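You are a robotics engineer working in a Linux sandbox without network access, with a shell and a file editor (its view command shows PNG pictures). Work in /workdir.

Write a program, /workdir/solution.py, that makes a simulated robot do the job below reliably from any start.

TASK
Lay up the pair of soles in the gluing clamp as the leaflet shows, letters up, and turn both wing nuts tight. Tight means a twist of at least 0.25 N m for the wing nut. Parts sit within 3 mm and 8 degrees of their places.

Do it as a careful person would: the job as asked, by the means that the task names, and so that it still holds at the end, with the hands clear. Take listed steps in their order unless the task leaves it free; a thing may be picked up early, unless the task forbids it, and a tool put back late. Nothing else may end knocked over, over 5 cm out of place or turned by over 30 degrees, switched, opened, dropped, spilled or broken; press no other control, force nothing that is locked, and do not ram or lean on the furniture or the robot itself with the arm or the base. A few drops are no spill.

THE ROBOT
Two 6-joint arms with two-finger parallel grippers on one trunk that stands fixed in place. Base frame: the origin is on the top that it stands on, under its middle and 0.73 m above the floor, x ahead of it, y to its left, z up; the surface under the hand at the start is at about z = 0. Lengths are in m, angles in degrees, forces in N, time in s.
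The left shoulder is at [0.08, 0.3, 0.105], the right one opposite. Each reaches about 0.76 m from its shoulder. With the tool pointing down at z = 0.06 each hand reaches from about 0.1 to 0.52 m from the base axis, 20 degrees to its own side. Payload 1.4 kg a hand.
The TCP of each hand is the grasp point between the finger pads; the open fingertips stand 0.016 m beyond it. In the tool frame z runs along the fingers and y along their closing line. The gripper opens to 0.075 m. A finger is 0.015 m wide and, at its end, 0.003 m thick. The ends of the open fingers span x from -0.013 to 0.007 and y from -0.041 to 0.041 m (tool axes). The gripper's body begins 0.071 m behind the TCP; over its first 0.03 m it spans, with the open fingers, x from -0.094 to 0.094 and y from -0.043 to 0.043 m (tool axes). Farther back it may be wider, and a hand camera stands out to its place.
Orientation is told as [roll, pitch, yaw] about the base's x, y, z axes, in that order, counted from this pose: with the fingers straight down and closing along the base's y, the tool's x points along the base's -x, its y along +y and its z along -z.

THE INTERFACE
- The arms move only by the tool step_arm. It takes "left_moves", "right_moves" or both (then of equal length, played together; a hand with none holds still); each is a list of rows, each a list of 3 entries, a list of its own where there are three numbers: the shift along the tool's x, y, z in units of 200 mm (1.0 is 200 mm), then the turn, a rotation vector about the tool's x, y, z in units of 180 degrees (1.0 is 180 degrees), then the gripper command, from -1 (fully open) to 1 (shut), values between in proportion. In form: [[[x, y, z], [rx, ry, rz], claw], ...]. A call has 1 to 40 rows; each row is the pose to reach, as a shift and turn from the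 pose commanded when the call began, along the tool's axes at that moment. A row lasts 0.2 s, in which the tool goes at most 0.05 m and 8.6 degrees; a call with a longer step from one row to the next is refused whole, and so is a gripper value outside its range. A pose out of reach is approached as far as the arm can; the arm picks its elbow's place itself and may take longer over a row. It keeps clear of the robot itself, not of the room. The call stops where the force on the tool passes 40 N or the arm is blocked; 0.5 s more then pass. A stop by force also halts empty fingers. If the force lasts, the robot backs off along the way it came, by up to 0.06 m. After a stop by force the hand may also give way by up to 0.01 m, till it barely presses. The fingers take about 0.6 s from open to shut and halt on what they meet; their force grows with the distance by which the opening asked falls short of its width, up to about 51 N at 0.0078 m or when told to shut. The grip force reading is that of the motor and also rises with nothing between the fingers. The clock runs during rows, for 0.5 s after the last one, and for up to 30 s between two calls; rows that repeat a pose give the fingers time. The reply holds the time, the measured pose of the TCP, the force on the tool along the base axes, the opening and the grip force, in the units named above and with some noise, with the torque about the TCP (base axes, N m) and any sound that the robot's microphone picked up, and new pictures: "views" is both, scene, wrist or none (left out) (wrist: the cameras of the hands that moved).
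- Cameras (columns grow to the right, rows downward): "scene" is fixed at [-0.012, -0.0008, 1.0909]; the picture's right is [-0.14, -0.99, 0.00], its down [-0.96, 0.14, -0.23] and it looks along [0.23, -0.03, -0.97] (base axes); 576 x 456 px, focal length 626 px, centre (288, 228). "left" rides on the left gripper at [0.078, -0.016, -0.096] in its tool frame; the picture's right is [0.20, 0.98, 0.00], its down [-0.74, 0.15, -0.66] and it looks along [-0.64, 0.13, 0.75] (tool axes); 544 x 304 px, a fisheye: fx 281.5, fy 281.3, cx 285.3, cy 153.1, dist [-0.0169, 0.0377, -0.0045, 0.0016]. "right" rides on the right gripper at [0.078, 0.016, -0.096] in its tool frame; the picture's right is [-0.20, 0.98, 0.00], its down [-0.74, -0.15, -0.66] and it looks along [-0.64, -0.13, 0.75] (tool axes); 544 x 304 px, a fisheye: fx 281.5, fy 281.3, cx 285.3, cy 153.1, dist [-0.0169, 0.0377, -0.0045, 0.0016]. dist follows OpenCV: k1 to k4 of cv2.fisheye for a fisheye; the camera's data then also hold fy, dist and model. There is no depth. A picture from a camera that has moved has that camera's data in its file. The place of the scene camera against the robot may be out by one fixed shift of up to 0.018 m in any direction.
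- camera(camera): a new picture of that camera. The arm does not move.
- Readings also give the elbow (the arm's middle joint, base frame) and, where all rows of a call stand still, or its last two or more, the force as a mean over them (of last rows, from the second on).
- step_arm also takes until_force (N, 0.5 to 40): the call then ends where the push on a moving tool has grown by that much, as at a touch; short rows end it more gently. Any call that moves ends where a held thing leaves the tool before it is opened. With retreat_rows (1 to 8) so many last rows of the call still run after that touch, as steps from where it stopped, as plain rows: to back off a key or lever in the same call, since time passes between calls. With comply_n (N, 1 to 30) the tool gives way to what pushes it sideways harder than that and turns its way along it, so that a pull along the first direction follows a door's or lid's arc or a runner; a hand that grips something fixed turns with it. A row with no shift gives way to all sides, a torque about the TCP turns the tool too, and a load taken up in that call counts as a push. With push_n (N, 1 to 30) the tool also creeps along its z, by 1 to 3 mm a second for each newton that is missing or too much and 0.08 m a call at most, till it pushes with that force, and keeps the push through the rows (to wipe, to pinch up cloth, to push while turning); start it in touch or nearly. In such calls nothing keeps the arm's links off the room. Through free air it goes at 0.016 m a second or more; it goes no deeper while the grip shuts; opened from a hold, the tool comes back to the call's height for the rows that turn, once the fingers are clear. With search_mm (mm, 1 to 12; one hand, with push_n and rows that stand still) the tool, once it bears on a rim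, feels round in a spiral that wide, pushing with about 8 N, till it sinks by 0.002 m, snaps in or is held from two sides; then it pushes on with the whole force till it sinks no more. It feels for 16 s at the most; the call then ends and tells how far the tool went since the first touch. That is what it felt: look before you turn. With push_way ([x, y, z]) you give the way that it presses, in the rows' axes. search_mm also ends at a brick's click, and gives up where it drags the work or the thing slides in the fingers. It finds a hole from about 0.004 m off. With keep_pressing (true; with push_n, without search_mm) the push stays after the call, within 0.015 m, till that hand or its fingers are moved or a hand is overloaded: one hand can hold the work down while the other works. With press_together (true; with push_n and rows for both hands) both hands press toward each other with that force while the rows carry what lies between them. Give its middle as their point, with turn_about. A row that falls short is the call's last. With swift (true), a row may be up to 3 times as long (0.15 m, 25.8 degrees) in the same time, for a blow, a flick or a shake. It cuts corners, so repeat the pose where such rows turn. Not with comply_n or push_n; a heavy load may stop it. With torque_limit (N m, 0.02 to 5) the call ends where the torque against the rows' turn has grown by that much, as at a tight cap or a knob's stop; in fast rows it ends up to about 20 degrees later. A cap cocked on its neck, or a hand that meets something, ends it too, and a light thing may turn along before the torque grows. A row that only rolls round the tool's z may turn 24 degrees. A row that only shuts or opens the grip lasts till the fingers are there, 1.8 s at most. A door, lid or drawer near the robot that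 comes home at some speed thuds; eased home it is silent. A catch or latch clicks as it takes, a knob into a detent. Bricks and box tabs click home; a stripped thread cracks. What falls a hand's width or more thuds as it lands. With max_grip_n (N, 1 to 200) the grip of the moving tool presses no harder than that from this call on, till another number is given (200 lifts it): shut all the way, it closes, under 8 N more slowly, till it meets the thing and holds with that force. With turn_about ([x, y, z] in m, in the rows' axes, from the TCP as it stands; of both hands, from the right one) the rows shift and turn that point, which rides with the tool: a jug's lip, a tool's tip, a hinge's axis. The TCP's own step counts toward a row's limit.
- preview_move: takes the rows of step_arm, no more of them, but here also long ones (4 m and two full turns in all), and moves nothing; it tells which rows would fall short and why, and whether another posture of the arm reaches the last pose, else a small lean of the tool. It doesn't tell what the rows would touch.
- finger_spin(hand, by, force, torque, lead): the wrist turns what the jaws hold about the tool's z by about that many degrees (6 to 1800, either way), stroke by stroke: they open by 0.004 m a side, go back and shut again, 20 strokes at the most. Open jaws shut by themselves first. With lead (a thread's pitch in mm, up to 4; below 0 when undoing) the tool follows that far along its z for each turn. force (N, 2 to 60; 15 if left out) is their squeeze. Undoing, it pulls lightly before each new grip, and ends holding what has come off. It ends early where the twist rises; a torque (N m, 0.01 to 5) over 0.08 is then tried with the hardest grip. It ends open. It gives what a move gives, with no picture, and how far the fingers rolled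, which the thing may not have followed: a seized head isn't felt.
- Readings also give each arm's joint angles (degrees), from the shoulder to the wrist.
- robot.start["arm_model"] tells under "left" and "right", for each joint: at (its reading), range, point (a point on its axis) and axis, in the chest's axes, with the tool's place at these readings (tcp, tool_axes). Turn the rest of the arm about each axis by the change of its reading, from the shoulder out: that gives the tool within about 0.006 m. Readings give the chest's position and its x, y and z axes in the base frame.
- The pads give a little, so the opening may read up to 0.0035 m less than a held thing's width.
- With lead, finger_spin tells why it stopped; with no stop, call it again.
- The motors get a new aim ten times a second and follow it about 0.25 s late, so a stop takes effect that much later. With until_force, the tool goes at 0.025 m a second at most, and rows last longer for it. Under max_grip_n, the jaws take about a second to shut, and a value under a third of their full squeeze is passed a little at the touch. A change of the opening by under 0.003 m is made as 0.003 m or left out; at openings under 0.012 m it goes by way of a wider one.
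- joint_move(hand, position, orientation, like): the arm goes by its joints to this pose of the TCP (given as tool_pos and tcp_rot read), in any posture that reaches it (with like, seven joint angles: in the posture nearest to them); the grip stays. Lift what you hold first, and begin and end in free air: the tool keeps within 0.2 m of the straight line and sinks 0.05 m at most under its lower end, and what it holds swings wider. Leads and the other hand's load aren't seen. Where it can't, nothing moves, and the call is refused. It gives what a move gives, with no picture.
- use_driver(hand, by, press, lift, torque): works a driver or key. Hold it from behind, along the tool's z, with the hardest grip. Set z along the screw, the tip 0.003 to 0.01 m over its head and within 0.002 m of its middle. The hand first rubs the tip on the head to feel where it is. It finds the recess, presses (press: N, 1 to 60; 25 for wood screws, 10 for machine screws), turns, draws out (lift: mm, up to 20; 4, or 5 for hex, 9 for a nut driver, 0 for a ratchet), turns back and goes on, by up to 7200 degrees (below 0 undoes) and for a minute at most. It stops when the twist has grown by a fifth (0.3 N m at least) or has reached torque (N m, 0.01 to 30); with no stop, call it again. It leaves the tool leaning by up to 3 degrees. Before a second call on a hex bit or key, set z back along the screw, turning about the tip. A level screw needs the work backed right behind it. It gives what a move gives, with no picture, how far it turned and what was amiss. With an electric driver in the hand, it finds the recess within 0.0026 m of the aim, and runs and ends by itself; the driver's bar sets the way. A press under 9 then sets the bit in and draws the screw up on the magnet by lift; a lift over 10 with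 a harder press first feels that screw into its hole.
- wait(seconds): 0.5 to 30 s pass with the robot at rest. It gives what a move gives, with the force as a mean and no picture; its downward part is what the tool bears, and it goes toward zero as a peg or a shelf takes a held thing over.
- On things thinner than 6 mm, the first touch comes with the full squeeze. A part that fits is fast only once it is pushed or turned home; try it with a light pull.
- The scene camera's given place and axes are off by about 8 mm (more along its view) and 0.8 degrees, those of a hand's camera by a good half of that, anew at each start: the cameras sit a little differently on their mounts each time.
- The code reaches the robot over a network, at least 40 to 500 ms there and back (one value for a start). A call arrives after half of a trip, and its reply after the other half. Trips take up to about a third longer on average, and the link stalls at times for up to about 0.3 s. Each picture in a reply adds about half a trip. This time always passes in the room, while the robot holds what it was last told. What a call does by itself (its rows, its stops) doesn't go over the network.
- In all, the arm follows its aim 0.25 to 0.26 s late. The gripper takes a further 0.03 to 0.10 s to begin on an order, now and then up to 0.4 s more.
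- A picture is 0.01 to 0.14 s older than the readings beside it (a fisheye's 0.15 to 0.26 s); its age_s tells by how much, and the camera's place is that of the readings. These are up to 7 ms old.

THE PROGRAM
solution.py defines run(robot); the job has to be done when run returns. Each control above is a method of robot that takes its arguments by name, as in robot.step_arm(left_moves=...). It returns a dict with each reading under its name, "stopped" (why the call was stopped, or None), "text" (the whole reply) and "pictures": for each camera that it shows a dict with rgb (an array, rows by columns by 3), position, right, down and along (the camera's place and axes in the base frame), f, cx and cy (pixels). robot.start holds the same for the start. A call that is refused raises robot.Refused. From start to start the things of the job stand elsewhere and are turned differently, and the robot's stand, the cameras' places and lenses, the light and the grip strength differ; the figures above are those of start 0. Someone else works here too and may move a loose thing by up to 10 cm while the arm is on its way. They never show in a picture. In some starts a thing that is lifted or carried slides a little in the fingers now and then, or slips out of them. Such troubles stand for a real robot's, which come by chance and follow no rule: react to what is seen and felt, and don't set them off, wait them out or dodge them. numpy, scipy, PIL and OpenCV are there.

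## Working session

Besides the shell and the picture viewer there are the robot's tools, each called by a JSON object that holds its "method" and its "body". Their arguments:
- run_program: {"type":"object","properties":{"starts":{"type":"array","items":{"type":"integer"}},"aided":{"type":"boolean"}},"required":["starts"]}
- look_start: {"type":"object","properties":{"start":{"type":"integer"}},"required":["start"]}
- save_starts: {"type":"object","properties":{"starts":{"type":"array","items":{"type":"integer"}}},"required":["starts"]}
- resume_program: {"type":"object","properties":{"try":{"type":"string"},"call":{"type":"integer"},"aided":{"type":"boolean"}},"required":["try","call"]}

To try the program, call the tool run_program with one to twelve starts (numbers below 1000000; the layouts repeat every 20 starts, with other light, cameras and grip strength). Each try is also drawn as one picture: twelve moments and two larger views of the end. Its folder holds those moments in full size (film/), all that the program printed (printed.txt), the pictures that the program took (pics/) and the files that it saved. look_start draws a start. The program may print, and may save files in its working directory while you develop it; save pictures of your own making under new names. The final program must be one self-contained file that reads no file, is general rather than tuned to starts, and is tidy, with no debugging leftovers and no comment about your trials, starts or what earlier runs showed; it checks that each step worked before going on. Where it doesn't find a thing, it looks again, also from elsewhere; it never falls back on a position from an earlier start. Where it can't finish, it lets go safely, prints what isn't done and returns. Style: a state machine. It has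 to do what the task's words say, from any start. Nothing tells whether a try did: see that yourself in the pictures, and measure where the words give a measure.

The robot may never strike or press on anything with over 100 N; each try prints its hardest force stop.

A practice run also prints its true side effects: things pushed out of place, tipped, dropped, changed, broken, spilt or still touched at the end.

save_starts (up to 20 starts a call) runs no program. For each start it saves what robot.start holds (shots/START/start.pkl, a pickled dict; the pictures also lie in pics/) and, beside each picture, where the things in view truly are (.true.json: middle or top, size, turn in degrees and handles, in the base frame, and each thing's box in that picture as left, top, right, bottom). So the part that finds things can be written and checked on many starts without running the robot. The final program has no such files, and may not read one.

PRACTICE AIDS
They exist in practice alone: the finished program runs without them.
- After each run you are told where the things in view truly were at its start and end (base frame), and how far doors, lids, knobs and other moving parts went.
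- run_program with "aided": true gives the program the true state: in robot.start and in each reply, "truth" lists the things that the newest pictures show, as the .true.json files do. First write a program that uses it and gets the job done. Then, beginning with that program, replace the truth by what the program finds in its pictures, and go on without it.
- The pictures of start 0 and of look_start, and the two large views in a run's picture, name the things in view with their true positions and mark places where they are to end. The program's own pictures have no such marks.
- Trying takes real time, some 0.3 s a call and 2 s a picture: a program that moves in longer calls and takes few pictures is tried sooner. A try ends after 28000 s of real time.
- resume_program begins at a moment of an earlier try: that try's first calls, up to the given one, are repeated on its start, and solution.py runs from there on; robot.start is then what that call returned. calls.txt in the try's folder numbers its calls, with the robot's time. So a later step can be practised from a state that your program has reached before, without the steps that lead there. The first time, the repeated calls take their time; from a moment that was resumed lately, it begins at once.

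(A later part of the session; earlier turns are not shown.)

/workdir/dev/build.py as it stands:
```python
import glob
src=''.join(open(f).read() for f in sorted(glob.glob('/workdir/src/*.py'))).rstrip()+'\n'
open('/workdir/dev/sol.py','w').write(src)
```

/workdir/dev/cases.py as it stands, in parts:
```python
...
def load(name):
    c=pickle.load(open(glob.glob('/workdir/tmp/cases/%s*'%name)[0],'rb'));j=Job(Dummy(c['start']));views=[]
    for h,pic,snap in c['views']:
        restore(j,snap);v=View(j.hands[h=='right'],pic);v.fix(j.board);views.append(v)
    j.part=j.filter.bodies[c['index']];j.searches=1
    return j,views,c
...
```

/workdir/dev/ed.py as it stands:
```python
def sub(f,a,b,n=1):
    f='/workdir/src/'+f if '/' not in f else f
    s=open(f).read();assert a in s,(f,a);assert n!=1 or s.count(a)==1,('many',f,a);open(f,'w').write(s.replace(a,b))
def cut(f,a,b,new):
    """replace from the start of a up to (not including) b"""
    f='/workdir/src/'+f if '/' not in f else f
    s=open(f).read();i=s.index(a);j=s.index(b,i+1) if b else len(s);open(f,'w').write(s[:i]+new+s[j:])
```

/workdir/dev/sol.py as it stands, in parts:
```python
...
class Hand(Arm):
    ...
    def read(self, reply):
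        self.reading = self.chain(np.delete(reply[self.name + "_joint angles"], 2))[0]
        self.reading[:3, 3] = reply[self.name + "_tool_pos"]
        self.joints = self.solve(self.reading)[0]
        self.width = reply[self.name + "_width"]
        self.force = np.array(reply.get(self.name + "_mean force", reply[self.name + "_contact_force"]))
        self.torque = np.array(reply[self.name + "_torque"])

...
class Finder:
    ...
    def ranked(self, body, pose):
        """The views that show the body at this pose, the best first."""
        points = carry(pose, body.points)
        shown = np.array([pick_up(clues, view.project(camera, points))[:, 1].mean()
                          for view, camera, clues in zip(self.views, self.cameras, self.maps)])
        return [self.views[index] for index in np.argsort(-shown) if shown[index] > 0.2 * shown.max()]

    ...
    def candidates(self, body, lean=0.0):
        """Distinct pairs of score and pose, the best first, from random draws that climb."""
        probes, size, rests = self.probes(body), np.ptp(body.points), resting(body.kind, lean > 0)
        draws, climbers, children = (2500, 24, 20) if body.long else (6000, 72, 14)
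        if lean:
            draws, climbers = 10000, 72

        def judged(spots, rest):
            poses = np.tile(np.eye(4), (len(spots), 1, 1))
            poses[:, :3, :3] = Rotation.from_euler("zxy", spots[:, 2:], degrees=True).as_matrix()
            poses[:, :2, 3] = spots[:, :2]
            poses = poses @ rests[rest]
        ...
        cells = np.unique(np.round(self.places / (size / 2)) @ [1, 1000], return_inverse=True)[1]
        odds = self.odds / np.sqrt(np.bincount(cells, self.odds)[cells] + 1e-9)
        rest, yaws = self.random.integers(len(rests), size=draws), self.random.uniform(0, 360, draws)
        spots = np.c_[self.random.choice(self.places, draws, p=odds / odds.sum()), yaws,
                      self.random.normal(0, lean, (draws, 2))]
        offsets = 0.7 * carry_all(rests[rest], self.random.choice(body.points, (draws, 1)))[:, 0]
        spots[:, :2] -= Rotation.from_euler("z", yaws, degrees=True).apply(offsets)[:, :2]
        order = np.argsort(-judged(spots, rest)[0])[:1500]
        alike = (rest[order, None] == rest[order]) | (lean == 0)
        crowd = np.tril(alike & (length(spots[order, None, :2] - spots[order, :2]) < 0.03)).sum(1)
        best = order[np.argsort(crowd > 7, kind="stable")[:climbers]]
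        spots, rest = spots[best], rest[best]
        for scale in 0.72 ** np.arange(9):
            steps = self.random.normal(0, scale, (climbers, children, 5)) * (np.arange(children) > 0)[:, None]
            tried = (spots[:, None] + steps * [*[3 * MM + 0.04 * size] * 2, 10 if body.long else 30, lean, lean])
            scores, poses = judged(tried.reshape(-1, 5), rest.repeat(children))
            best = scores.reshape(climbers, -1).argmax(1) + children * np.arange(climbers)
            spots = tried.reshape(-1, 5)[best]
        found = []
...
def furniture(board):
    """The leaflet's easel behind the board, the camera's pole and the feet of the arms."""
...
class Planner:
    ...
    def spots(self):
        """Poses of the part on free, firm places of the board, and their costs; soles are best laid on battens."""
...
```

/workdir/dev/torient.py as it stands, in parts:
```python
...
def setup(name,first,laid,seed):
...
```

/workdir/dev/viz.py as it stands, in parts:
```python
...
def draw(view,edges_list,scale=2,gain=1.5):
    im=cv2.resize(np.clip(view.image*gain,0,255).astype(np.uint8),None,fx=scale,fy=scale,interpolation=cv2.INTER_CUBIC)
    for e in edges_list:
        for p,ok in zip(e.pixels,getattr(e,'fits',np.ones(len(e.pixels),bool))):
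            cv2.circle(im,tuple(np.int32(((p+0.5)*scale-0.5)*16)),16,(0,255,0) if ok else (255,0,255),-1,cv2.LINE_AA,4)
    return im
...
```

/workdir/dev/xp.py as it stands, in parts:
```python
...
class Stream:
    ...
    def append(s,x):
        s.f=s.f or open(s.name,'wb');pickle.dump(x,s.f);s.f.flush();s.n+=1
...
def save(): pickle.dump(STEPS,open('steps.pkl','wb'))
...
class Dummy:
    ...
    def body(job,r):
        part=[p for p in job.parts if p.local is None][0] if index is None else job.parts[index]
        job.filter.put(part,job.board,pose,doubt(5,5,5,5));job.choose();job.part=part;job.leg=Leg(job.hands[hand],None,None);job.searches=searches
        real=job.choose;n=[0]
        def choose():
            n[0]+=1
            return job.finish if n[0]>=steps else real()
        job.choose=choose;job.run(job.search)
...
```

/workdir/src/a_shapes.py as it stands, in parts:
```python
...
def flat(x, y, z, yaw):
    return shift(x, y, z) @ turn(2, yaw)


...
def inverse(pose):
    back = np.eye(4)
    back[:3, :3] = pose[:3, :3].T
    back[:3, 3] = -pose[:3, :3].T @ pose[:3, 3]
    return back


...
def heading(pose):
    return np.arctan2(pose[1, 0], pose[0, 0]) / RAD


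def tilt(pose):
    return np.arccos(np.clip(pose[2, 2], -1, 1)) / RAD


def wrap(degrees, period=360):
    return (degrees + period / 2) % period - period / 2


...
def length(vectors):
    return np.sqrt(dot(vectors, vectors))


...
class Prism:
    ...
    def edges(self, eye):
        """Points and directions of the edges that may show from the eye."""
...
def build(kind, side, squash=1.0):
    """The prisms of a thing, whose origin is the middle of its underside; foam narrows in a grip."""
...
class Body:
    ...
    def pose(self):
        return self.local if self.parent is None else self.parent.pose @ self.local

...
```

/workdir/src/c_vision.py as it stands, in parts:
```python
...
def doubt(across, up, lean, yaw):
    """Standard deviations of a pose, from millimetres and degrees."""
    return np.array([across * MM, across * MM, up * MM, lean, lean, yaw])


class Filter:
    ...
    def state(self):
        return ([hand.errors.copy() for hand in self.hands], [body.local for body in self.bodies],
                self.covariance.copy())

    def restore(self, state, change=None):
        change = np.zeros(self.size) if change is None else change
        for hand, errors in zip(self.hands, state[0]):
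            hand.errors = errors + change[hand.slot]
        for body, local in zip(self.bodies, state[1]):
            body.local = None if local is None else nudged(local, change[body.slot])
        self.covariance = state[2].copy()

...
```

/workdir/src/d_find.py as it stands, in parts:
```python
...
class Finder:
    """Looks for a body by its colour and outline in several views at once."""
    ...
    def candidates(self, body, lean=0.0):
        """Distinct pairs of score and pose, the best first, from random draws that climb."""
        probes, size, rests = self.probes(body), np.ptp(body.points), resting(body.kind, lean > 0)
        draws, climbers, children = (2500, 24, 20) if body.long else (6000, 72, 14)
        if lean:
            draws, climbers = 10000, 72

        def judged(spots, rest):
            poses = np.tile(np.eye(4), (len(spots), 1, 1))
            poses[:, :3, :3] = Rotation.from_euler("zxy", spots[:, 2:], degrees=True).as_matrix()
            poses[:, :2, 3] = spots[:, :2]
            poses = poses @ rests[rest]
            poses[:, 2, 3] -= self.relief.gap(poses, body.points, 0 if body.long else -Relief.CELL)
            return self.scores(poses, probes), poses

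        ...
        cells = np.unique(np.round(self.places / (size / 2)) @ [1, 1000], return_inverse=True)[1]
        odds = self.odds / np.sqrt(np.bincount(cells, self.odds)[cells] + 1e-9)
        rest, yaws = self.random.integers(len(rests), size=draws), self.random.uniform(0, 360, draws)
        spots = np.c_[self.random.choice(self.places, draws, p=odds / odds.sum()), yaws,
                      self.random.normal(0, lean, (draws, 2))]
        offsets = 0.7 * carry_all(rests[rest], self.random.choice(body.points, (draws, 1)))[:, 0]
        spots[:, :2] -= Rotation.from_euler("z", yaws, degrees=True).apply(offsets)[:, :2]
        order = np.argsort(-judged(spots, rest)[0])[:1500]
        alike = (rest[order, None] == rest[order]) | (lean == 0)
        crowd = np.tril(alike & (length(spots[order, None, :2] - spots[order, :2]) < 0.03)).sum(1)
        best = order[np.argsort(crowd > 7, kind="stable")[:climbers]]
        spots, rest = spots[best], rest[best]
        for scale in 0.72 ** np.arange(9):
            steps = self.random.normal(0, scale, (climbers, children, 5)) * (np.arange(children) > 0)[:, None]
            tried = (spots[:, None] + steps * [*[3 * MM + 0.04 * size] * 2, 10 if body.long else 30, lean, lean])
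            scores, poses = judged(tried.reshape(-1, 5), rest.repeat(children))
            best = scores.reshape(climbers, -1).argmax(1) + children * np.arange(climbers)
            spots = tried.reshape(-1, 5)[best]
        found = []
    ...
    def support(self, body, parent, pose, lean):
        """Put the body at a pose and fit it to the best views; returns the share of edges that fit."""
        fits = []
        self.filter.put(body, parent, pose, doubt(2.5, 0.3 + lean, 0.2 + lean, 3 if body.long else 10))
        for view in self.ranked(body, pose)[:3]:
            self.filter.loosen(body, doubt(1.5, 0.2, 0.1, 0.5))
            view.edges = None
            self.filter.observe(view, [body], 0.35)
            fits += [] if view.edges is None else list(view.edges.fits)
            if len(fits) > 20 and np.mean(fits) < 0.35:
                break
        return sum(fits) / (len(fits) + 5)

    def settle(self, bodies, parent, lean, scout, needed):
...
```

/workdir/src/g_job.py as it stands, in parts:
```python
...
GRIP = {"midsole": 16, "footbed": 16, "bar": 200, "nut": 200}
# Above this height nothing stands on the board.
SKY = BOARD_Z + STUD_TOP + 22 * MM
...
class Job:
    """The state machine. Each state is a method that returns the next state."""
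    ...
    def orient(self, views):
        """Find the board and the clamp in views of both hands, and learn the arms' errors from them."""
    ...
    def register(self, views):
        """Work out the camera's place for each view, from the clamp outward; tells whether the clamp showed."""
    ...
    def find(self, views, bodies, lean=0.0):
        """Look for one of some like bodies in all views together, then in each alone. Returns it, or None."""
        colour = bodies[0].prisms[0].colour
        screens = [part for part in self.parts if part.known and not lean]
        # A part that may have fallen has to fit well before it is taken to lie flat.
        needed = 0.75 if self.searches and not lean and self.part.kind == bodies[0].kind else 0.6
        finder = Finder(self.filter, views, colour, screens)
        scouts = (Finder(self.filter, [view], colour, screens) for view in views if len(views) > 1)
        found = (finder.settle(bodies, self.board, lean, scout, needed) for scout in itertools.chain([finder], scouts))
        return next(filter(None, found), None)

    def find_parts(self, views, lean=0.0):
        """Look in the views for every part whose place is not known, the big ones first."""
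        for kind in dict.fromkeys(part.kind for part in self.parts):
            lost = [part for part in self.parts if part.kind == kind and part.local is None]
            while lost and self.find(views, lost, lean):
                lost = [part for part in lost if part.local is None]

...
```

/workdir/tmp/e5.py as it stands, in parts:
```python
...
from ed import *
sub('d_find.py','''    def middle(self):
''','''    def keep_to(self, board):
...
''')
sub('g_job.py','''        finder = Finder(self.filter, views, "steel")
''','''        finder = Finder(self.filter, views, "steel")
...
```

```bash
cd /workdir/dev; export OMP_NUM_THREADS=1 OPENBLAS_NUM_THREADS=1; cat torient.py; cat tfind3.py | head -40; cat ../src/f_rig.py
```

```text
from rp import *
import sys
def setup(name,first,laid,seed):
    L=unstream(glob.glob('/workdir/runs/%s*'%name)[0]+'/log.pkl')
    j=Job(Dummy(L[0][2]));j.filter.random=np.random.default_rng(seed)
    for seat,part in zip(j.seats[:laid],j.parts):
        seat.part,part.parent,part.local=part,j.bed,seat.pose;j.filter.forget(part,doubt(1,.4,.3,1))
    views=[]
    for n,k,o in L[first:]:
        if n=='step_arm':
            for h in j.hands: h.read(o)
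        elif len(views)<16:
            h=j.hands[k['camera']=='right'];views.append(View(h,o['pictures'][h.name]))
        else: break
    j.board.prisms=j.board.prisms[:2]
    return j,views
if __name__=='__main__':
  for name,first in (('036_start411',1),('036_start411',49),('037_start411',1),('037_start411',34),('037_start411',68),('037_start411',102)):
    j,views=setup(name,first,8,first)
    if len(sys.argv)>1:
        j.find_board(views,20);f=Finder(j.filter,views,'steel')
        print(name,first,['%.2f %.0f %.0f %.0f'%(s,*p[:2,3]*1e3,wrap(heading(p),90)) for s,p in f.candidates(j.bed)[:6]])
    else:
        ok=j.orient(views);print(name,first,'orient',ok,j.bed.known and fmt(j.bed.pose),ok and j.register(views),ok and fmt(j.bed.pose),flush=True)
from tfind import *
import sol
for name in (sys.argv[1:] or RUNS):
    job,views,B=pickle.load(open('/workdir/tmp/%s.pkl'%name,'rb'));tr={b.kind:p for b,p in B};t=time.time();Finder.trace.clear()
    job.find_parts(views);W=tr['board']@inverse(job.board.pose)
    def err(b,pose):
        c=[p for x,p in B if x.kind==b.kind];p=min(c,key=lambda p:length((p-W@pose)[:2,3]));x=[x for x,q in B if q is p][0]
        d=between(p,W@pose);per={'bar':180,'washer':1,'nut':180 if tilt(p)<30 else 360}.get(b.kind,360)
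        return '%s%.0f,%.0f,%.0f/%.0f%s'%('WRONG' if x.side!=b.side else '',*d[:3]*1000,wrap(heading(W@pose)-heading(p),per),'' if abs(tilt(p)-tilt(pose))<30 else 'REST')
    print(name,'%.0fs'%(time.time()-t),*['%s:%s'%(p.kind[:3],'LOST' if p.local is None else err(p,p.pose)) for p in job.parts])
    pickle.dump((job,None,B),open('/workdir/tmp/%s_f.pkl'%name,'wb'))
    if len(sys.argv)==2:
        for s,q,b,p in Finder.trace: print('    ',b.name,s,q,err(b,p))
# ---------------------------------------------------------------- motion

# The upward force that tells of a touch (N).
TOUCH = 6


def line(start, end, stride, swing):
    """Poses from start (left out) to end in even steps."""
    step = between(start, end)
    count = int(max(1, np.ceil(length(step[:3]) / stride), np.ceil(length(step[3:]) / swing)))
    return [nudged(start, step * (k + 1) / count) for k in range(count)]


class Rig:
    """Moves the hands to true poses and keeps the filter up with the readings."""

    def __init__(self, robot, hands, estimate):
        self.robot, self.hands, self.filter = robot, hands, estimate
        self.stopped = None

    def play(self, hand, steps, **options):
        """One call of rows, given as poses in the tool's frame. Tells whether it ran to its end."""
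        claw = float(np.clip(1 - 2 * hand.claw / FULL_OPENING, -1, 1))
        last, steps = steps[-1], [between(np.eye(4), step) for step in steps]
        rows = [[(step[:3] / 0.2).tolist(), (step[3:] / 180).tolist(), claw] for step in steps]
        try:
            reply = self.robot.step_arm(**{hand.name + "_moves": rows}, **options)
        except self.robot.Refused as refusal:
            self.stopped = str(refusal)
            return False
        for each in self.hands:
            before = each.joints
            each.read(reply)
            if np.abs(each.joints - before).max() > 0.3:
                self.filter.travelled(each, each.joints - before)
        self.stopped = reply["stopped"]
        # The joints hunt round their aim, so only a part of a small miss is taken for real.
        miss = between(hand.reading, hand.aim @ last)
        known = not self.stopped and "push_n" not in options
        hand.aim = nudged(hand.reading, known * miss * min(0.7, 1.5 * MM / (length(miss[:3]) + 1e-9)))
        return not self.stopped

    def move(self, hand, poses, stride=0.03, swing=8.0, **options):
        """Lead the tool through true poses, unless one of them is well out of reach."""
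        if hand.room(np.array(poses)).min() < -10:
            return False
        aims = [hand.aim]
        for pose in poses:
            aims += line(aims[-1], hand.chain(hand.joints_for(pose))[0], stride, swing)
        aims.append(aims[-1])
        return all(self.play(hand, [inverse(aims[first]) @ aim for aim in aims[first + 1:first + 41]], **options)
                   for first in range(0, len(aims) - 1, 40))

    def reach(self, hand, pose, stride):
        """Move to a nearby pose, and once more if the tool has ended clearly off it in free air."""
        self.move(hand, [pose], stride)
        if length((hand.pose - pose)[:3, 3]) > 1.8 * MM and hand.force[2] < TOUCH:
            self.move(hand, [pose], stride)

    def jaws(self, hand, opening, force=200):
        hand.claw = min(opening, FULL_OPENING)
        self.play(hand, [np.eye(4)] * 2, max_grip_n=force)

    def recall(self, hand, joints):
        """Reckon with other readings of a hand, to work through an earlier view."""
        self.filter.travelled(hand, joints - hand.joints)
        hand.joints = joints

    def look(self, hand):
        return View(hand, self.robot.camera(camera=hand.name)["pictures"][hand.name])
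```

```bash
cd /workdir/dev; export OMP_NUM_THREADS=1 OPENBLAS_NUM_THREADS=1; cat > tmp_e.py <<'E'
from ed import *
sub('d_find.py','''        return sum(fits) / (len(fits) + 5)
''','''        # A few edges may fit by chance, along the rim of something else.
        return sum(fits) / (len(fits) + 5) * (sum(fits) > 30)
''')
sub('g_job.py','''        # A part that may have fallen has to fit well before it is taken to lie flat.
        needed = 0.75 if self.searches and not lean and self.part.kind == bodies[0].kind else 0.6
''','''        # A long part that may have fallen has to fit well before it is taken to lie flat.
        fallen = self.searches and self.part.long and self.part.kind == bodies[0].kind
        needed = 0.75 if fallen and not lean else 0.6
''')
E
python3 tmp_e.py && python3 build.py; cat > tsurvey.py <<'E'
from torient import *
import os,time
names=sorted(os.path.basename(d) for d in glob.glob('/workdir/runs/039_*')+glob.glob('/workdir/runs/034_*'))
for name in names[int(sys.argv[1])::2]:
    j,views=setup(name,1,0,1);t=time.time()
    ok=j.orient(views) and j.register(views);j.board.prisms=build('board',0);j.filter.furniture=furniture(j.board)
    sup=Finder.support;log={}
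    def support(s,b,par,pose,lean):
        for v in s.views: v.edges=None
        q=sup(s,b,par,pose,lean);log[b.local.tobytes()]=(q,sum(v.edges.fits.sum() for v in s.views if v.edges is not None));return q
    Finder.support=support;j.find_parts(views);Finder.support=sup
    ref=pickle.load(open('/workdir/runs/%s/steps.pkl'%name,'rb'));ref=ref[min(ref)];R=Job(Dummy.__call__(j.rig.robot.start));restore(R,ref)
    def err(p): return min(length((inverse(j.bed.pose)@p.pose-inverse(R.bed.pose)@q.pose)[:3,3]) for q in R.parts if (q.kind,q.side)==(p.kind,p.side) and q.known)*1e3
    print(name,ok,'%.0fs'%(time.time()-t),'max err %.1f'%max(err(p) for p in j.parts if p.known),'lost',[p.name for p in j.parts if not p.known],'small',['%.2f/%d'%min(log.items(),key=lambda e:length((np.frombuffer(e[0]).reshape(4,4)-p.local)[:3,3])+(e[1][0]<.6))[1] for p in j.parts if p.known and not p.long],flush=True)
E
time (python3 tsurvey.py 0 > ../tmp/c0.txt 2>&1 &  python3 tsurvey.py 1 > ../tmp/c1.txt 2>&1; wait); sort ../tmp/c0.txt ../tmp/c1.txt
```

```text
034_start320 True 32s max err 2.9 lost [] small ['0.92/167', '0.90/168', '0.92/109', '0.88/128']
034_start322 True 34s max err 0.7 lost [] small ['0.92/175', '0.91/162', '0.90/164', '0.87/140']
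034_start323 True 32s max err 8.4 lost [] small ['0.90/172', '0.93/173', '0.83/119', '0.87/151']
034_start324 True 39s max err 1.3 lost [] small ['0.88/132', '0.96/149', '0.94/168', '0.93/177']
034_start325 True 39s max err 0.3 lost [] small ['0.93/174', '0.93/175', '0.92/150', '0.95/160']
034_start326 True 32s max err 0.4 lost [] small ['0.93/142', '0.92/162', '0.89/168', '0.93/121']
034_start327 True 32s max err 0.2 lost [] small ['0.91/168', '0.91/165', '0.87/162', '0.88/151']
034_start328 True 40s max err 0.2 lost [] small ['0.88/148', '0.85/153', '0.82/125', '0.91/156']
034_start329 True 35s max err 255.4 lost [] small ['0.95/170', '0.92/165', '0.60/35', '0.91/172']
034_start330 True 33s max err 0.3 lost [] small ['0.97/179', '0.91/170', '0.86/150', '0.89/158']
034_start335 True 32s max err 0.3 lost [] small ['0.95/180', '0.93/173', '0.85/134', '0.91/137']
034_start339 True 41s max err 0.7 lost ['bar'] small ['0.91/174', '0.94/173', '0.89/133', '0.91/119']
039_start500 True 32s max err 4.5 lost [] small ['0.94/178', '0.92/175', '0.91/108', '0.88/120']
039_start501 True 35s max err 1.1 lost [] small ['0.93/175', '0.90/161', '0.73/140', '0.93/160']
039_start502 True 33s max err 6.4 lost [] small ['0.95/178', '0.91/166', '0.96/162', '0.84/134']
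039_start503 True 33s max err 3.7 lost [] small ['0.88/166', '0.90/155', '0.87/139', '0.88/129']
039_start506 True 33s max err 3.5 lost [] small ['0.95/138', '0.89/167', '0.82/162', '0.92/108']
039_start507 True 35s max err 0.2 lost [] small ['0.94/170', '0.91/164', '0.91/164', '0.89/158']
039_start508 True 38s max err 0.3 lost [] small ['0.89/147', '0.93/170', '0.91/159', '0.93/156']
039_start509 True 33s max err 3.1 lost [] small ['0.94/153', '0.93/171', '0.95/168', '0.90/166']
039_start513 True 37s max err 0.5 lost [] small ['0.93/140', '0.94/177', '0.92/163', '0.92/121']
039_start514 True 34s max err 0.5 lost [] small ['0.95/183', '0.93/175', '0.91/148', '0.90/150']
039_start516 True 36s max err 3.9 lost [] small ['0.91/125', '0.93/173', '0.92/139', '0.85/113']
039_start517 True 33s max err 6.4 lost [] small ['0.63/113', '0.89/153', '0.78/127', '0.95/162']
real	7m2.579s
user	13m7.086s
sys	0m6.093s
```

```bash
cd /workdir/dev; export OMP_NUM_THREADS=1 OPENBLAS_NUM_THREADS=1; grep -A15 "survey: bed" ../runs/034_start329/trace.txt | head -16 | cut -c1-120; grep -A15 "survey: bed" ../runs/034_start339/trace.txt | head -16| cut -c1-120; cat > tmp_t.py <<'E'
from torient import *
name,kind=sys.argv[1:3]
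j,views=setup(name,1,0,1)
ok=j.orient(views) and j.register(views);j.board.prisms=build('board',0);j.filter.furniture=furniture(j.board)
sup=Finder.support;cand=Finder.candidates
def candidates(s,b,lean=0.):
    out=cand(s,b,lean)
    if b.kind==kind: print(' scout',len(s.views),lean,['%.2f %.0f %.0f'%(sc,*p[:2,3]*1e3) for sc,p in out[:6]])
    return out
def support(s,b,par,pose,lean):
    q=sup(s,b,par,pose,lean)
    if b.kind==kind and (q>.3 or b.long): print('    ',fmt(pose),'q%.2f'%q,fmt(b.pose))
    return q
Finder.support=support;Finder.candidates=candidates;j.find_parts(views);j.find_parts(views,8)
print([fmt(p.pose) if p.known else None for p in j.parts if p.kind==kind])
E
(python3 tmp_t.py 034_start329 nut > ../tmp/c0.txt & python3 tmp_t.py 034_start339 bar > ../tmp/c1.txt; wait); cut -c1-150 ../tmp/c0.txt | head -40;  cut -c1-150 ../tmp/c1.txt | head -50
```

```text
[34] survey: bed (240.5 -83.4 10.1 | yaw 91.5 tilt 0.1) board (328.9 -118.5 -0.1 | yaw -0.6 tilt 0.0) 
     left outsole (279.0 54.9 16.4 | yaw -3.6 tilt 0.1) 
     right outsole (273.0 -487.2 17.2 | yaw 2.1 tilt 0.2) 
     left midsole (274.2 -292.8 17.0 | yaw 1.4 tilt 0.2) 
     right midsole (278.5 255.7 16.8 | yaw -2.1 tilt 0.1) 
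     left footbed (279.9 152.9 17.1 | yaw -2.5 tilt 0.1) 
     right footbed (273.4 -388.8 17.1 | yaw 1.1 tilt 0.1) 
     left pad (465.6 229.6 9.4 | yaw 163.6 tilt 0.1) 
     right pad (477.7 -482.3 10.2 | yaw 178.6 tilt 0.1) 
     bar (466.3 -14.2 9.6 | yaw -90.8 tilt 0.3) 
     bar (464.3 -224.6 9.6 | yaw -90.5 tilt 0.2) 
     washer (418.2 -82.8 9.7 | yaw -112.5 tilt 0.0) 
     washer (417.6 -153.0 9.6 | yaw -153.4 tilt 0.0) 
     nut (418.7 1.3 9.9 | yaw 90.0 tilt 0.1) 
     nut (415.8 -239.6 9.8 | yaw -90.6 tilt 0.1)
[34] survey -> choose
[34] survey: bed (205.3 -97.6 10.2 | yaw -5.0 tilt 0.0) board (339.6 -110.3 -0.2 | yaw 0.8 tilt 0.0) 
     left outsole (285.3 62.2 16.3 | yaw -2.4 tilt 0.2) 
     right outsole (292.3 -479.8 16.8 | yaw 3.3 tilt 0.1) 
     left midsole (288.9 -287.4 16.5 | yaw 2.6 tilt 0.2) 
     right midsole (275.1 262.0 16.8 | yaw -0.9 tilt 0.4) 
     left footbed (283.4 159.9 17.5 | yaw -1.1 tilt 0.3) 
     right footbed (290.8 -380.0 16.9 | yaw 2.8 tilt 0.2) 
     left pad (462.0 265.8 9.9 | yaw 154.4 tilt 0.2) 
     right pad (454.9 -437.6 9.6 | yaw -89.5 tilt 0.1) 
     bar (479.6 -213.1 8.6 | yaw -88.9 tilt 3.0) 
     bar (473.9 -2.2 9.7 | yaw 90.4 tilt 0.2) 
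     washer (399.4 -91.5 10.1 | yaw -47.9 tilt 0.1) 
     washer (428.7 -141.4 9.6 | yaw 96.2 tilt 0.1) 
     nut (426.8 80.1 19.7 | yaw -50.0 tilt 90.9) 
     nut (405.7 -190.0 16.7 | yaw 76.8 tilt 87.2)
[34] survey -> choose
 scout 16 0.0 ['0.38 418 -239', '0.32 165 -491', '0.32 165 -489', '0.30 193 -511', '0.29 420 2', '0.29 193 -502']
     (417.7 -238.8 9.9 | yaw -91.1 tilt 0.0) q0.91 (415.9 -239.5 9.9 | yaw -90.5 tilt 0.1)
 scout 16 0.0 ['0.34 165 -487', '0.32 165 -519', '0.29 193 -505', '0.29 193 -503', '0.29 163 -520', '0.27 189 -530']
     (164.7 -487.1 18.7 | yaw 82.9 tilt 90.0) q0.37 (164.7 -490.7 26.0 | yaw 87.4 tilt 93.7)
     (164.8 -519.0 18.7 | yaw 96.4 tilt 90.0) q0.47 (164.9 -518.5 19.6 | yaw 100.8 tilt 86.0)
     (193.1 -505.3 18.7 | yaw -81.1 tilt 90.0) q0.42 (190.2 -505.6 23.6 | yaw -90.4 tilt 85.2)
 scout 1 0.0 ['0.18 340 504', '0.17 326 504', '0.17 338 513', '0.17 379 505', '0.17 321 504', '0.17 385 505']
     (363.6 248.5 35.3 | yaw -106.9 tilt 90.0) q0.60 (357.7 248.8 27.8 | yaw -121.6 tilt 98.1)
['(357.7 248.8 27.8 | yaw -121.6 tilt 98.1)', '(415.9 -239.5 9.9 | yaw -90.5 tilt 0.1)']
 scout 16 0.0 ['0.71 478 -213', '0.62 475 -2', '0.62 478 -221', '0.62 478 -199', '0.57 479 -236', '0.55 475 -17']
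     (478.0 -212.7 9.8 | yaw 91.3 tilt 0.0) q0.60 (478.3 -213.4 9.5 | yaw 90.7 tilt 0.2)
     (475.1 -2.5 9.8 | yaw 90.6 tilt 0.0) q0.60 (473.9 -2.0 9.7 | yaw 90.4 tilt 0.2)
     (478.5 -221.1 9.8 | yaw 91.0 tilt 0.0) q0.60 (478.3 -213.4 9.5 | yaw 90.8 tilt 0.2)
     (478.3 -199.2 9.8 | yaw 90.7 tilt 0.0) q0.39 (477.6 -199.2 9.8 | yaw 90.7 tilt 0.1)
     (478.5 -236.0 9.8 | yaw -88.6 tilt 0.0) q0.40 (478.2 -235.9 9.8 | yaw -89.2 tilt 0.1)
 scout 16 0.0 ['0.70 478 -212', '0.57 479 -234', '0.54 478 -190', '0.50 479 -252', '0.42 469 -171', '0.35 467 -149']
     (478.0 -212.5 9.8 | yaw 91.2 tilt 0.0) q0.60 (478.3 -213.4 9.5 | yaw 90.7 tilt 0.2)
     (478.7 -233.7 9.8 | yaw -88.8 tilt 0.0) q0.40 (478.2 -233.6 9.8 | yaw -89.2 tilt 0.1)
     (477.6 -189.7 9.8 | yaw -88.9 tilt 0.0) q0.27 (477.6 -189.7 9.8 | yaw -88.9 tilt 0.0)
     (479.2 -252.0 9.8 | yaw -89.1 tilt 0.0) q0.34 (478.3 -252.0 9.8 | yaw -89.2 tilt 0.1)
     (469.2 -170.9 19.9 | yaw -91.4 tilt 0.0) q0.29 (469.2 -170.9 19.9 | yaw -91.4 tilt 0.0)
 scout 1 0.0 []
 scout 1 0.0 []
 scout 1 0.0 []
 scout 1 0.0 []
 scout 1 0.0 []
 scout 1 0.0 []
 scout 1 0.0 ['0.18 412 -155', '0.16 463 -95', '0.15 465 -122', '0.14 481 -202', '0.14 484 -196', '0.14 465 -128']
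     (411.9 -154.9 9.8 | yaw 137.8 tilt 0.0) q0.00 (411.9 -154.9 9.8 | yaw 137.8 tilt 0.0)
     (463.0 -95.2 19.9 | yaw -83.0 tilt 0.0) q0.32 (463.0 -95.2 19.9 | yaw -83.0 tilt 0.0)
 scout 1 0.0 ['0.20 472 -169', '0.19 472 -160', '0.19 471 -154', '0.18 470 -142', '0.17 465 -125', '0.16 462 -109']
     (472.0 -169.4 19.9 | yaw -88.6 tilt 0.0) q0.30 (472.0 -169.4 19.9 | yaw -88.6 tilt 0.0)
     (472.3 -159.8 19.9 | yaw 90.9 tilt 0.0) q0.32 (472.3 -159.8 19.9 | yaw 90.9 tilt 0.0)
     (470.8 -154.1 19.9 | yaw 92.0 tilt 0.0) q0.31 (470.8 -154.1 19.9 | yaw 92.0 tilt 0.0)
     (469.8 -142.5 19.9 | yaw 92.3 tilt 0.0) q0.31 (469.8 -142.5 19.9 | yaw 92.3 tilt 0.0)
     (464.5 -124.8 19.9 | yaw 97.0 tilt 0.0) q0.35 (468.5 -123.8 19.8 | yaw 90.7 tilt 0.0)
 scout 1 0.0 ['0.68 479 -213', '0.55 479 -193', '0.55 479 -237', '0.51 478 -187', '0.50 479 -245', '0.44 479 -264']
     (478.6 -212.9 9.8 | yaw -89.1 tilt 0.0) q0.60 (478.3 -213.4 9.5 | yaw -89.3 tilt 0.2)
     (478.5 -193.2 9.8 | yaw 90.6 tilt 0.0) q0.29 (478.5 -193.2 9.8 | yaw 90.6 tilt 0.0)
     (479.3 -237.4 9.8 | yaw -89.2 tilt 0.0) q0.40 (478.2 -237.5 9.8 | yaw -89.2 tilt 0.1)
     (478.5 -187.1 9.8 | yaw -89.1 tilt 0.0) q0.27 (478.5 -187.1 9.8 | yaw -89.1 tilt 0.0)
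     (478.9 -245.4 9.8 | yaw -89.0 tilt 0.0) q0.37 (478.3 -245.5 9.8 | yaw -89.2 tilt 0.1)
 scout 1 0.0 ['0.35 479 -241', '0.35 480 -257', '0.35 479 -247', '0.35 479 -223', '0.35 479 -229', '0.34 480 -280']
     (479.5 -240.6 9.8 | yaw -89.4 tilt 0.0) q0.38 (478.3 -240.8 9.8 | yaw -89.2 tilt 0.1)
     (479.6 -257.2 9.8 | yaw -88.8 tilt 0.0) q0.32 (478.4 -257.2 9.8 | yaw -89.3 tilt 0.1)
     (479.2 -247.2 9.8 | yaw 90.6 tilt 0.0) q0.36 (478.4 -247.3 9.8 | yaw 90.8 tilt 0.1)
     (478.6 -223.3 9.8 | yaw -89.1 tilt 0.0) q0.48 (478.1 -214.4 9.9 | yaw -89.5 tilt 0.1)
     (479.2 -228.8 9.8 | yaw 90.9 tilt 0.0) q0.42 (478.1 -228.5 9.8 | yaw 90.8 tilt 0.1)
 scout 1 0.0 ['0.18 478 -273', '0.18 456 -284', '0.16 480 -286', '0.14 481 -297', '0.10 440 -342', '0.07 409 -322']
     (478.5 -272.7 9.8 | yaw 91.7 tilt 0.0) q0.32 (478.5 -272.7 9.8 | yaw 91.7 tilt 0.0)
     (455.9 -283.7 26.7 | yaw 92.0 tilt 0.0) q0.21 (455.9 -283.7 26.7 | yaw 92.0 tilt 0.0)
     (479.9 -285.6 9.8 | yaw -87.6 tilt 0.0) q0.30 (479.9 -285.6 9.8 | yaw -87.6 tilt 0.0)
 scout 1 0.0 ['0.15 483 -252', '0.14 491 -300', '0.14 484 -277', '0.14 484 -233', '0.14 489 -287', '0.14 491 -296']
 scout 1 0.0 ['0.13 458 -88', '0.12 456 -101', '0.12 460 -111', '0.12 448 -200', '0.12 453 -204', '0.11 455 -208']
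 scout 1 0.0 ['0.27 478 -194', '0.26 478 -208', '0.24 464 -120', '0.23 463 -126', '0.23 466 -137', '0.20 388 -188']
     (478.3 -193.9 9.8 | yaw 90.0 tilt 0.0) q0.29 (478.3 -193.9 9.8 | yaw 90.0 tilt 0.0)
     (478.0 -208.5 9.8 | yaw 89.9 tilt 0.0) q0.57 (477.5 -210.3 9.6 | yaw 90.7 tilt 0.2)
     (463.7 -119.7 19.9 | yaw 95.6 tilt 0.0) q0.30 (463.7 -119.7 19.9 | yaw 95.6 tilt 0.0)
     (463.2 -125.6 19.9 | yaw -83.9 tilt 0.0) q0.35 (468.4 -124.1 19.8 | yaw -89.3 tilt 0.0)
```

```bash
cd /workdir/dev; export OMP_NUM_THREADS=1 OPENBLAS_NUM_THREADS=1; cat > mksurv.py <<'E'
from torient import *
import os
os.makedirs('/workdir/tmp/surv',exist_ok=True)
names=sorted(os.path.basename(d) for d in glob.glob('/workdir/runs/039_*')+glob.glob('/workdir/runs/034_*')+glob.glob('/workdir/runs/030_*')+glob.glob('/workdir/runs/028_*'))
for name in names[int(sys.argv[1])::2]:
    try:
        j,views=setup(name,1,0,1)
        ok=j.orient(views) and j.register(views)
        ref=pickle.load(open('/workdir/runs/%s/steps.pkl'%name,'rb'));ref=ref[min(ref)]
        pics=[(v.hand.name,np.uint8(np.round(v.raw)),v.joints,v.width,v.local) for v in views]
        from xp import snapshot
        j.board.prisms=build('board',0);j.filter.furniture=furniture(j.board)
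        R=Job(Dummy(j.rig.robot.start));restore(R,ref);W=j.bed.pose@inverse(R.bed.pose)
        for v in views: v.edges=None
        j.rig=None
        pickle.dump((j,views,[W@p.pose if p.known else None for p in R.parts]),open('/workdir/tmp/surv/%s.pkl'%name[9:],'wb'));print(name,ok,flush=True)
    except Exception as e: print(name,'ERR',repr(e))
E
time (python3 mksurv.py 0 > ../tmp/c0.txt 2>&1 &  python3 mksurv.py 1 > ../tmp/c1.txt 2>&1; wait); cat ../tmp/c0.txt ../tmp/c1.txt | grep -v True; ls ../tmp/surv | wc -l; du -sh ../tmp/surv
```

```text
48
1.5G	../tmp/surv
real	2m32.517s
user	4m41.099s
sys	0m4.851s
```

```bash
cd /workdir/dev; export OMP_NUM_THREADS=1 OPENBLAS_NUM_THREADS=1; cat > tsurv.py <<'E'
from rp import *
import os,sys,time
SURV=sorted(os.path.basename(f)[:-4] for f in glob.glob('/workdir/tmp/surv/*'))
def loads(n,seed=0):
    j,views,ref=pickle.load(open('/workdir/tmp/surv/%s.pkl'%n,'rb'));j.filter.random=np.random.default_rng(seed);return j,views,ref
def known(j,ref,kinds):
    for p,r in zip(j.parts,ref):
        if p.kind in kinds and r is not None: j.filter.put(p,j.board,r,doubt(1,.2,.1,1))
def shares(n):
    """support at the reference pose of each part, with all others known"""
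    j,views,ref=loads(n);known(j,ref,THICKNESS);out=[];finders={}
    for p,r in zip(j.parts,ref):
        if r is None: out.append(np.nan);continue
        if p.kind not in finders:
            hidden=[(q,q.local) for q in j.parts if q.kind==p.kind]
            for q,_ in hidden: q.local=None
            finders[p.kind]=Finder(j.filter,views,p.prisms[0].colour,[q for q in j.parts if q.known])
            for q,l in hidden: q.local=l
        st=j.filter.state();out.append(finders[p.kind].support(p,j.board,r,5*(tilt(r)>30)));j.filter.restore(st)
    return out
if __name__=='__main__':
    for n in SURV[int(sys.argv[1])::2]: print(n,' '.join('%.2f'%q for q in shares(n)),flush=True)
E
time (python3 tsurv.py 0 > ../tmp/c0.txt 2>&1 &  python3 tsurv.py 1 > ../tmp/c1.txt 2>&1; wait); sort ../tmp/c0.txt ../tmp/c1.txt > ../tmp/shares.txt; python3 - <<'E'
import numpy as np
A=np.loadtxt('/workdir/tmp/shares.txt')
for k,n in enumerate('outsole midsole footbed pad bar washer nut'.split()):
    q=A[:,1+2*k:3+2*k];print(n,np.round(np.nanpercentile(q,[0,5,25,50]),2),[int(s) for s in A[np.nanmin(q,1)<.72,0]])
E
```

```text
outsole [0.61 0.79 0.83 0.89] [207, 517]
midsole [0.64 0.83 0.9  0.93] [112]
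footbed [0.56 0.84 0.87 0.9 ] [112, 207]
pad [0.59 0.8  0.87 0.9 ] [112]
bar [0.6  0.63 0.74 0.8 ] [101, 112, 113, 118, 119, 202, 208, 209, 323, 330, 339, 500, 501, 514, 517]
washer [0.6  0.88 0.9  0.92] [112, 517]
nut [0.62 0.74 0.87 0.9 ] [112, 207]
real	4m47.377s
user	8m59.736s
sys	0m4.728s
```

```bash
cd /workdir/dev; export OMP_NUM_THREADS=1 OPENBLAS_NUM_THREADS=1; cat > tmp_t.py <<'E'
from tsurv import *
from PIL import Image
rows=[]
for n in ('339','514'):
    j,views,ref=loads(n);known(j,ref,THICKNESS);p=j.parts[8];r=ref[8];p.local=None
    f=Finder(j.filter,views,'red',[q for q in j.parts if q.known]);print(f.support(p,j.board,r,0));ims=[]
    for v in f.ranked(p,r)[:3]:
        e=v.edges;print(len(e.fits),e.fits.mean())
        u=e.pixels.mean(0);im=draw(v,[e],3);x,y=np.int32(u*3);im=np.pad(im,((300,300),(300,300),(0,0)));ims.append(im[y+100:y+500,x:x+600])
    rows.append(np.hstack((ims*3)[:3]))
Image.fromarray(np.vstack(rows)).save('/workdir/tmp/a.png')
E
python3 tmp_t.py
```

```text
0.8189910979228486
133 0.924812030075188
131 0.6793893129770993
68 0.9411764705882353
0.7172557172557172
145 0.6689655172413793
186 0.8655913978494624
145 0.6
```

View /workdir/tmp/a.png

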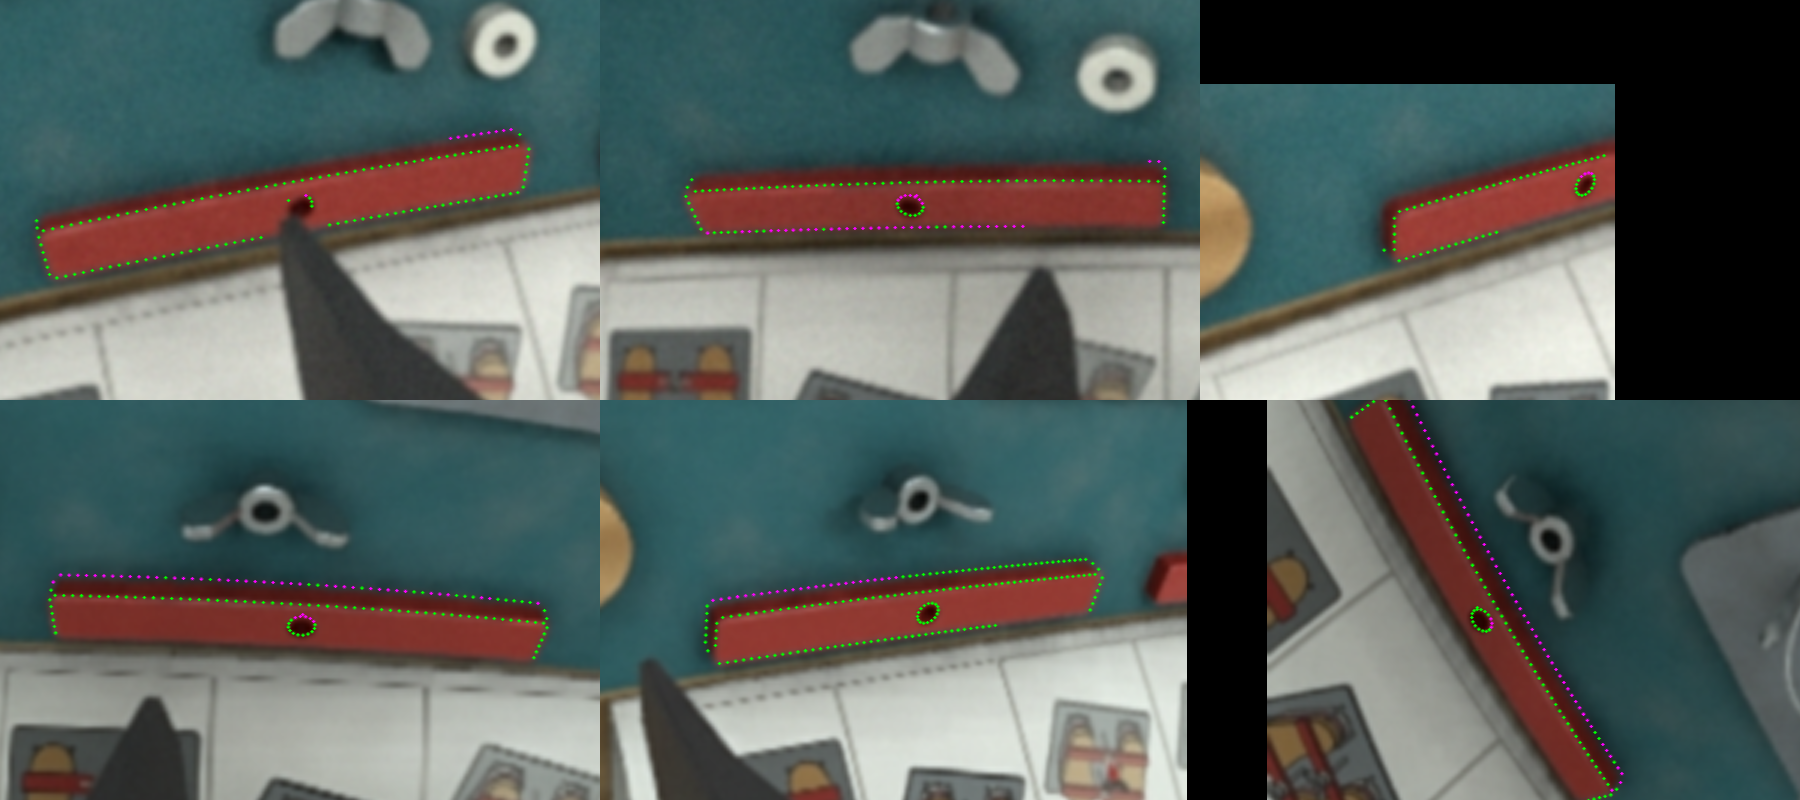

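```bash
cd /workdir/dev; export OMP_NUM_THREADS=1 OPENBLAS_NUM_THREADS=1; cat > trecall.py <<'E'
from tsurv import *
import inspect,textwrap,sol
src=textwrap.dedent(inspect.getsource(Finder.candidates))
def variant(*pairs):
    s=src
    for a,b in pairs: assert a in s,a;s=s.replace(a,b)
    g=dict(vars(sol));exec(s,g);return g['candidates']
V={'now':variant(),
 'rest3':variant((' | (lean == 0)',''),('crowd > 7','crowd > 3')),
 'rest2':variant((' | (lean == 0)',''),('crowd > 7','crowd > 2')),
 'rest3+12k':variant((' | (lean == 0)',''),('crowd > 7','crowd > 3'),('6000, 72','12000, 72')),
 'all4':variant(('crowd > 7','crowd > 4'))}
out=[]
for n in SURV[int(sys.argv[1])::2]:
    j,views,ref=loads(n);known(j,ref,[k for k in THICKNESS if k!='nut']);nut=j.parts[-1]
    f=Finder(j.filter,views,'zinc',[q for q in j.parts if q.known])
    for name,c in V.items():
        t=time.time();found=c(f,nut,0)
        for r in ref[-2:]:
            if r is None: continue
            rank=next((k for k,(s,p) in enumerate(found) if length((p-r)[:3,3])<.006 and abs(tilt(p)-tilt(r))<30 and abs(wrap(heading(p)-heading(r),180 if tilt(r)<30 else 360))<20),99)
            out.append((n,name,tilt(r)<30,rank,time.time()-t))
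pickle.dump(out,open('/workdir/tmp/st%s.pkl'%sys.argv[1],'wb'))
E
time (python3 trecall.py 0 &  python3 trecall.py 1; wait); python3 - <<'E'
import pickle,numpy as np
S=pickle.load(open('/workdir/tmp/st0.pkl','rb'))+pickle.load(open('/workdir/tmp/st1.pkl','rb'))
for v in dict.fromkeys(s[1] for s in S):
    for up in (1,0):
        r=np.array([s[3] for s in S if s[1]==v and s[2]==up]);print(v,'standing' if up else 'lying',len(r),'top24 %.2f'%(r<24).mean(),'any %.2f'%(r<99).mean(),'t %.1f'%np.mean([s[4] for s in S if s[1]==v]))
E
```

```text
now standing 42 top24 0.79 any 0.79 t 1.1
now lying 54 top24 0.89 any 0.89 t 1.1
rest3 standing 42 top24 0.76 any 0.76 t 1.1
rest3 lying 54 top24 0.87 any 0.89 t 1.1
rest2 standing 42 top24 0.69 any 0.69 t 1.1
rest2 lying 54 top24 0.89 any 0.89 t 1.1
rest3+12k standing 42 top24 0.86 any 0.86 t 1.4
rest3+12k lying 54 top24 0.93 any 0.94 t 1.4
all4 standing 42 top24 0.60 any 0.60 t 1.1
all4 lying 54 top24 0.78 any 0.78 t 1.1
real	3m19.402s
user	6m15.342s
sys	0m8.380s
```

```bash
cd /workdir/dev; export OMP_NUM_THREADS=1 OPENBLAS_NUM_THREADS=1; python3 - <<'E'
s=open('trecall.py').read()
a=s.index("V={");b=s.index("out=[]")
s=s[:a]+'''V={'12k/72':variant(('6000, 72','12000, 72')),
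 '12k/144':variant(('6000, 72','12000, 144')),
 '12k/144 rest4':variant((' | (lean == 0)',''),('crowd > 7','crowd > 4'),('6000, 72','12000, 144')),
 '12k/144 rest7':variant((' | (lean == 0)',''),('6000, 72','12000, 144'))}
'''+s[b:]
open('trecall.py','w').write(s)
E
time (python3 trecall.py 0 &  python3 trecall.py 1; wait); python3 - <<'E'
import pickle,numpy as np
S=pickle.load(open('/workdir/tmp/st0.pkl','rb'))+pickle.load(open('/workdir/tmp/st1.pkl','rb'))
for v in dict.fromkeys(s[1] for s in S):
    for up in (1,0):
        r=np.array([s[3] for s in S if s[1]==v and s[2]==up]);print(v,'standing' if up else 'lying',len(r),'top24 %.2f'%(r<24).mean(),'any %.2f'%(r<999).mean(),'t %.1f'%np.mean([s[4] for s in S if s[1]==v]),[s[0]+':%d'%s[3] for s in S if s[1]==v and s[2]==up and s[3]>=24])
E
```

```text
12k/72 standing 42 top24 0.81 any 1.00 t 1.3 ['101:99', '106:99', '202:99', '508:99', '112:99', '117:99', '324:99', '509:99']
12k/72 lying 54 top24 0.85 any 1.00 t 1.3 ['207:99', '320:99', '500:99', '502:99', '506:99', '112:99', '119:99', '322:99']
12k/144 standing 42 top24 0.81 any 1.00 t 2.8 ['113:99', '104:99', '112:99', '114:99', '117:99', '206:99', '212:99', '507:99']
12k/144 lying 54 top24 0.87 any 1.00 t 2.8 ['101:99', '118:99', '207:99', '320:99', '500:99', '119:99', '326:99']
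12k/144 rest4 standing 42 top24 0.90 any 1.00 t 2.6 ['202:99', '329:99', '112:99', '117:99']
12k/144 rest4 lying 54 top24 0.89 any 1.00 t 2.6 ['118:99', '207:99', '320:99', '500:99', '112:99', '119:99']
12k/144 rest7 standing 42 top24 0.90 any 1.00 t 2.5 ['111:99', '325:99', '112:99', '117:99']
12k/144 rest7 lying 54 top24 0.89 any 1.00 t 2.5 ['118:41', '207:99', '320:99', '119:99', '201:67', '326:99']
real	4m30.697s
user	8m28.883s
sys	0m12.534s
```

```bash
cd /workdir/dev; export OMP_NUM_THREADS=1 OPENBLAS_NUM_THREADS=1; cat > tmp_e.py <<'E'
from ed import *
sub('d_find.py','''        draws, climbers, children = (2500, 24, 20) if body.long else (6000, 72, 14)
        if lean:
            draws, climbers = 10000, 72
''','''        draws, climbers, children = 12000, 144, 14
        if body.long:
            draws, climbers, children = (10000, 72, 20) if lean else (2500, 24, 20)
''')
sub('d_find.py','''        alike = (rest[order, None] == rest[order]) | (lean == 0)
        crowd = np.tril(alike & (length(spots[order, None, :2] - spots[order, :2]) < 0.03)).sum(1)
''','''        close = length(spots[order, None, :2] - spots[order, :2]) < 0.03
        crowd = np.tril(close & (rest[order, None] == rest[order])).sum(1)
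''')
cut('g_job.py','''        # A long part that may have fallen''','''        finder = Finder(self.filter, views, colour, screens)''','''        needed = NEEDED.get(bodies[0].kind, 0.6)
        if self.searches and not lean and self.part.long and self.part.kind == bodies[0].kind:
            # A long part that may have fallen has to fit well before it is taken to lie flat.
            needed = 0.75
''')
sub('g_job.py','''# Above this height''','''# The share of its edges that has to fit before a part counts as found.
NEEDED = {"bar": 0.55, "washer": 0.63, "nut": 0.63}
# Above this height''')
E
python3 tmp_e.py && python3 build.py; cat > tend.py <<'E'
from tsurv import *
for n in SURV[int(sys.argv[1])::2]:
    j,views,ref=loads(n,1);t=time.time();j.find_parts(views);flat_lost=[p.name for p in j.parts if not p.known];j.find_parts(views,8)
    def err(p):
        per={'bar':180,'washer':1,'nut':180 if tilt(p.pose)<30 else 360}.get(p.kind,360)
        return min([(length((p.pose-r)[:3,3])*1e3+abs(wrap(heading(p.pose)-heading(r),per))/3+abs(tilt(p.pose)-tilt(r))/3) for q,r in zip(j.parts,ref) if (q.kind,q.side)==(p.kind,p.side) and r is not None],default=0)
    print(n,'%.0fs'%(time.time()-t),'lean for',flat_lost,'lost',[p.name for p in j.parts if not p.known],'bad',[(p.name,round(err(p)),fmt(p.pose)) for p in j.parts if p.known and err(p)>10],flush=True)
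E
nohup python3 tend.py 0 > ../tmp/e0.txt 2>&1 & nohup python3 tend.py 1 > ../tmp/e1.txt 2>&1 & wait; sort ../tmp/e0.txt ../tmp/e1.txt | grep -v "for \[\] lost \[\] bad \[\]"; cat ../tmp/e?.txt | wc -l
```

```text
Still running in the background as job /tmp/bash_jobs.1000/5b0854899191 (pid 13334).
```

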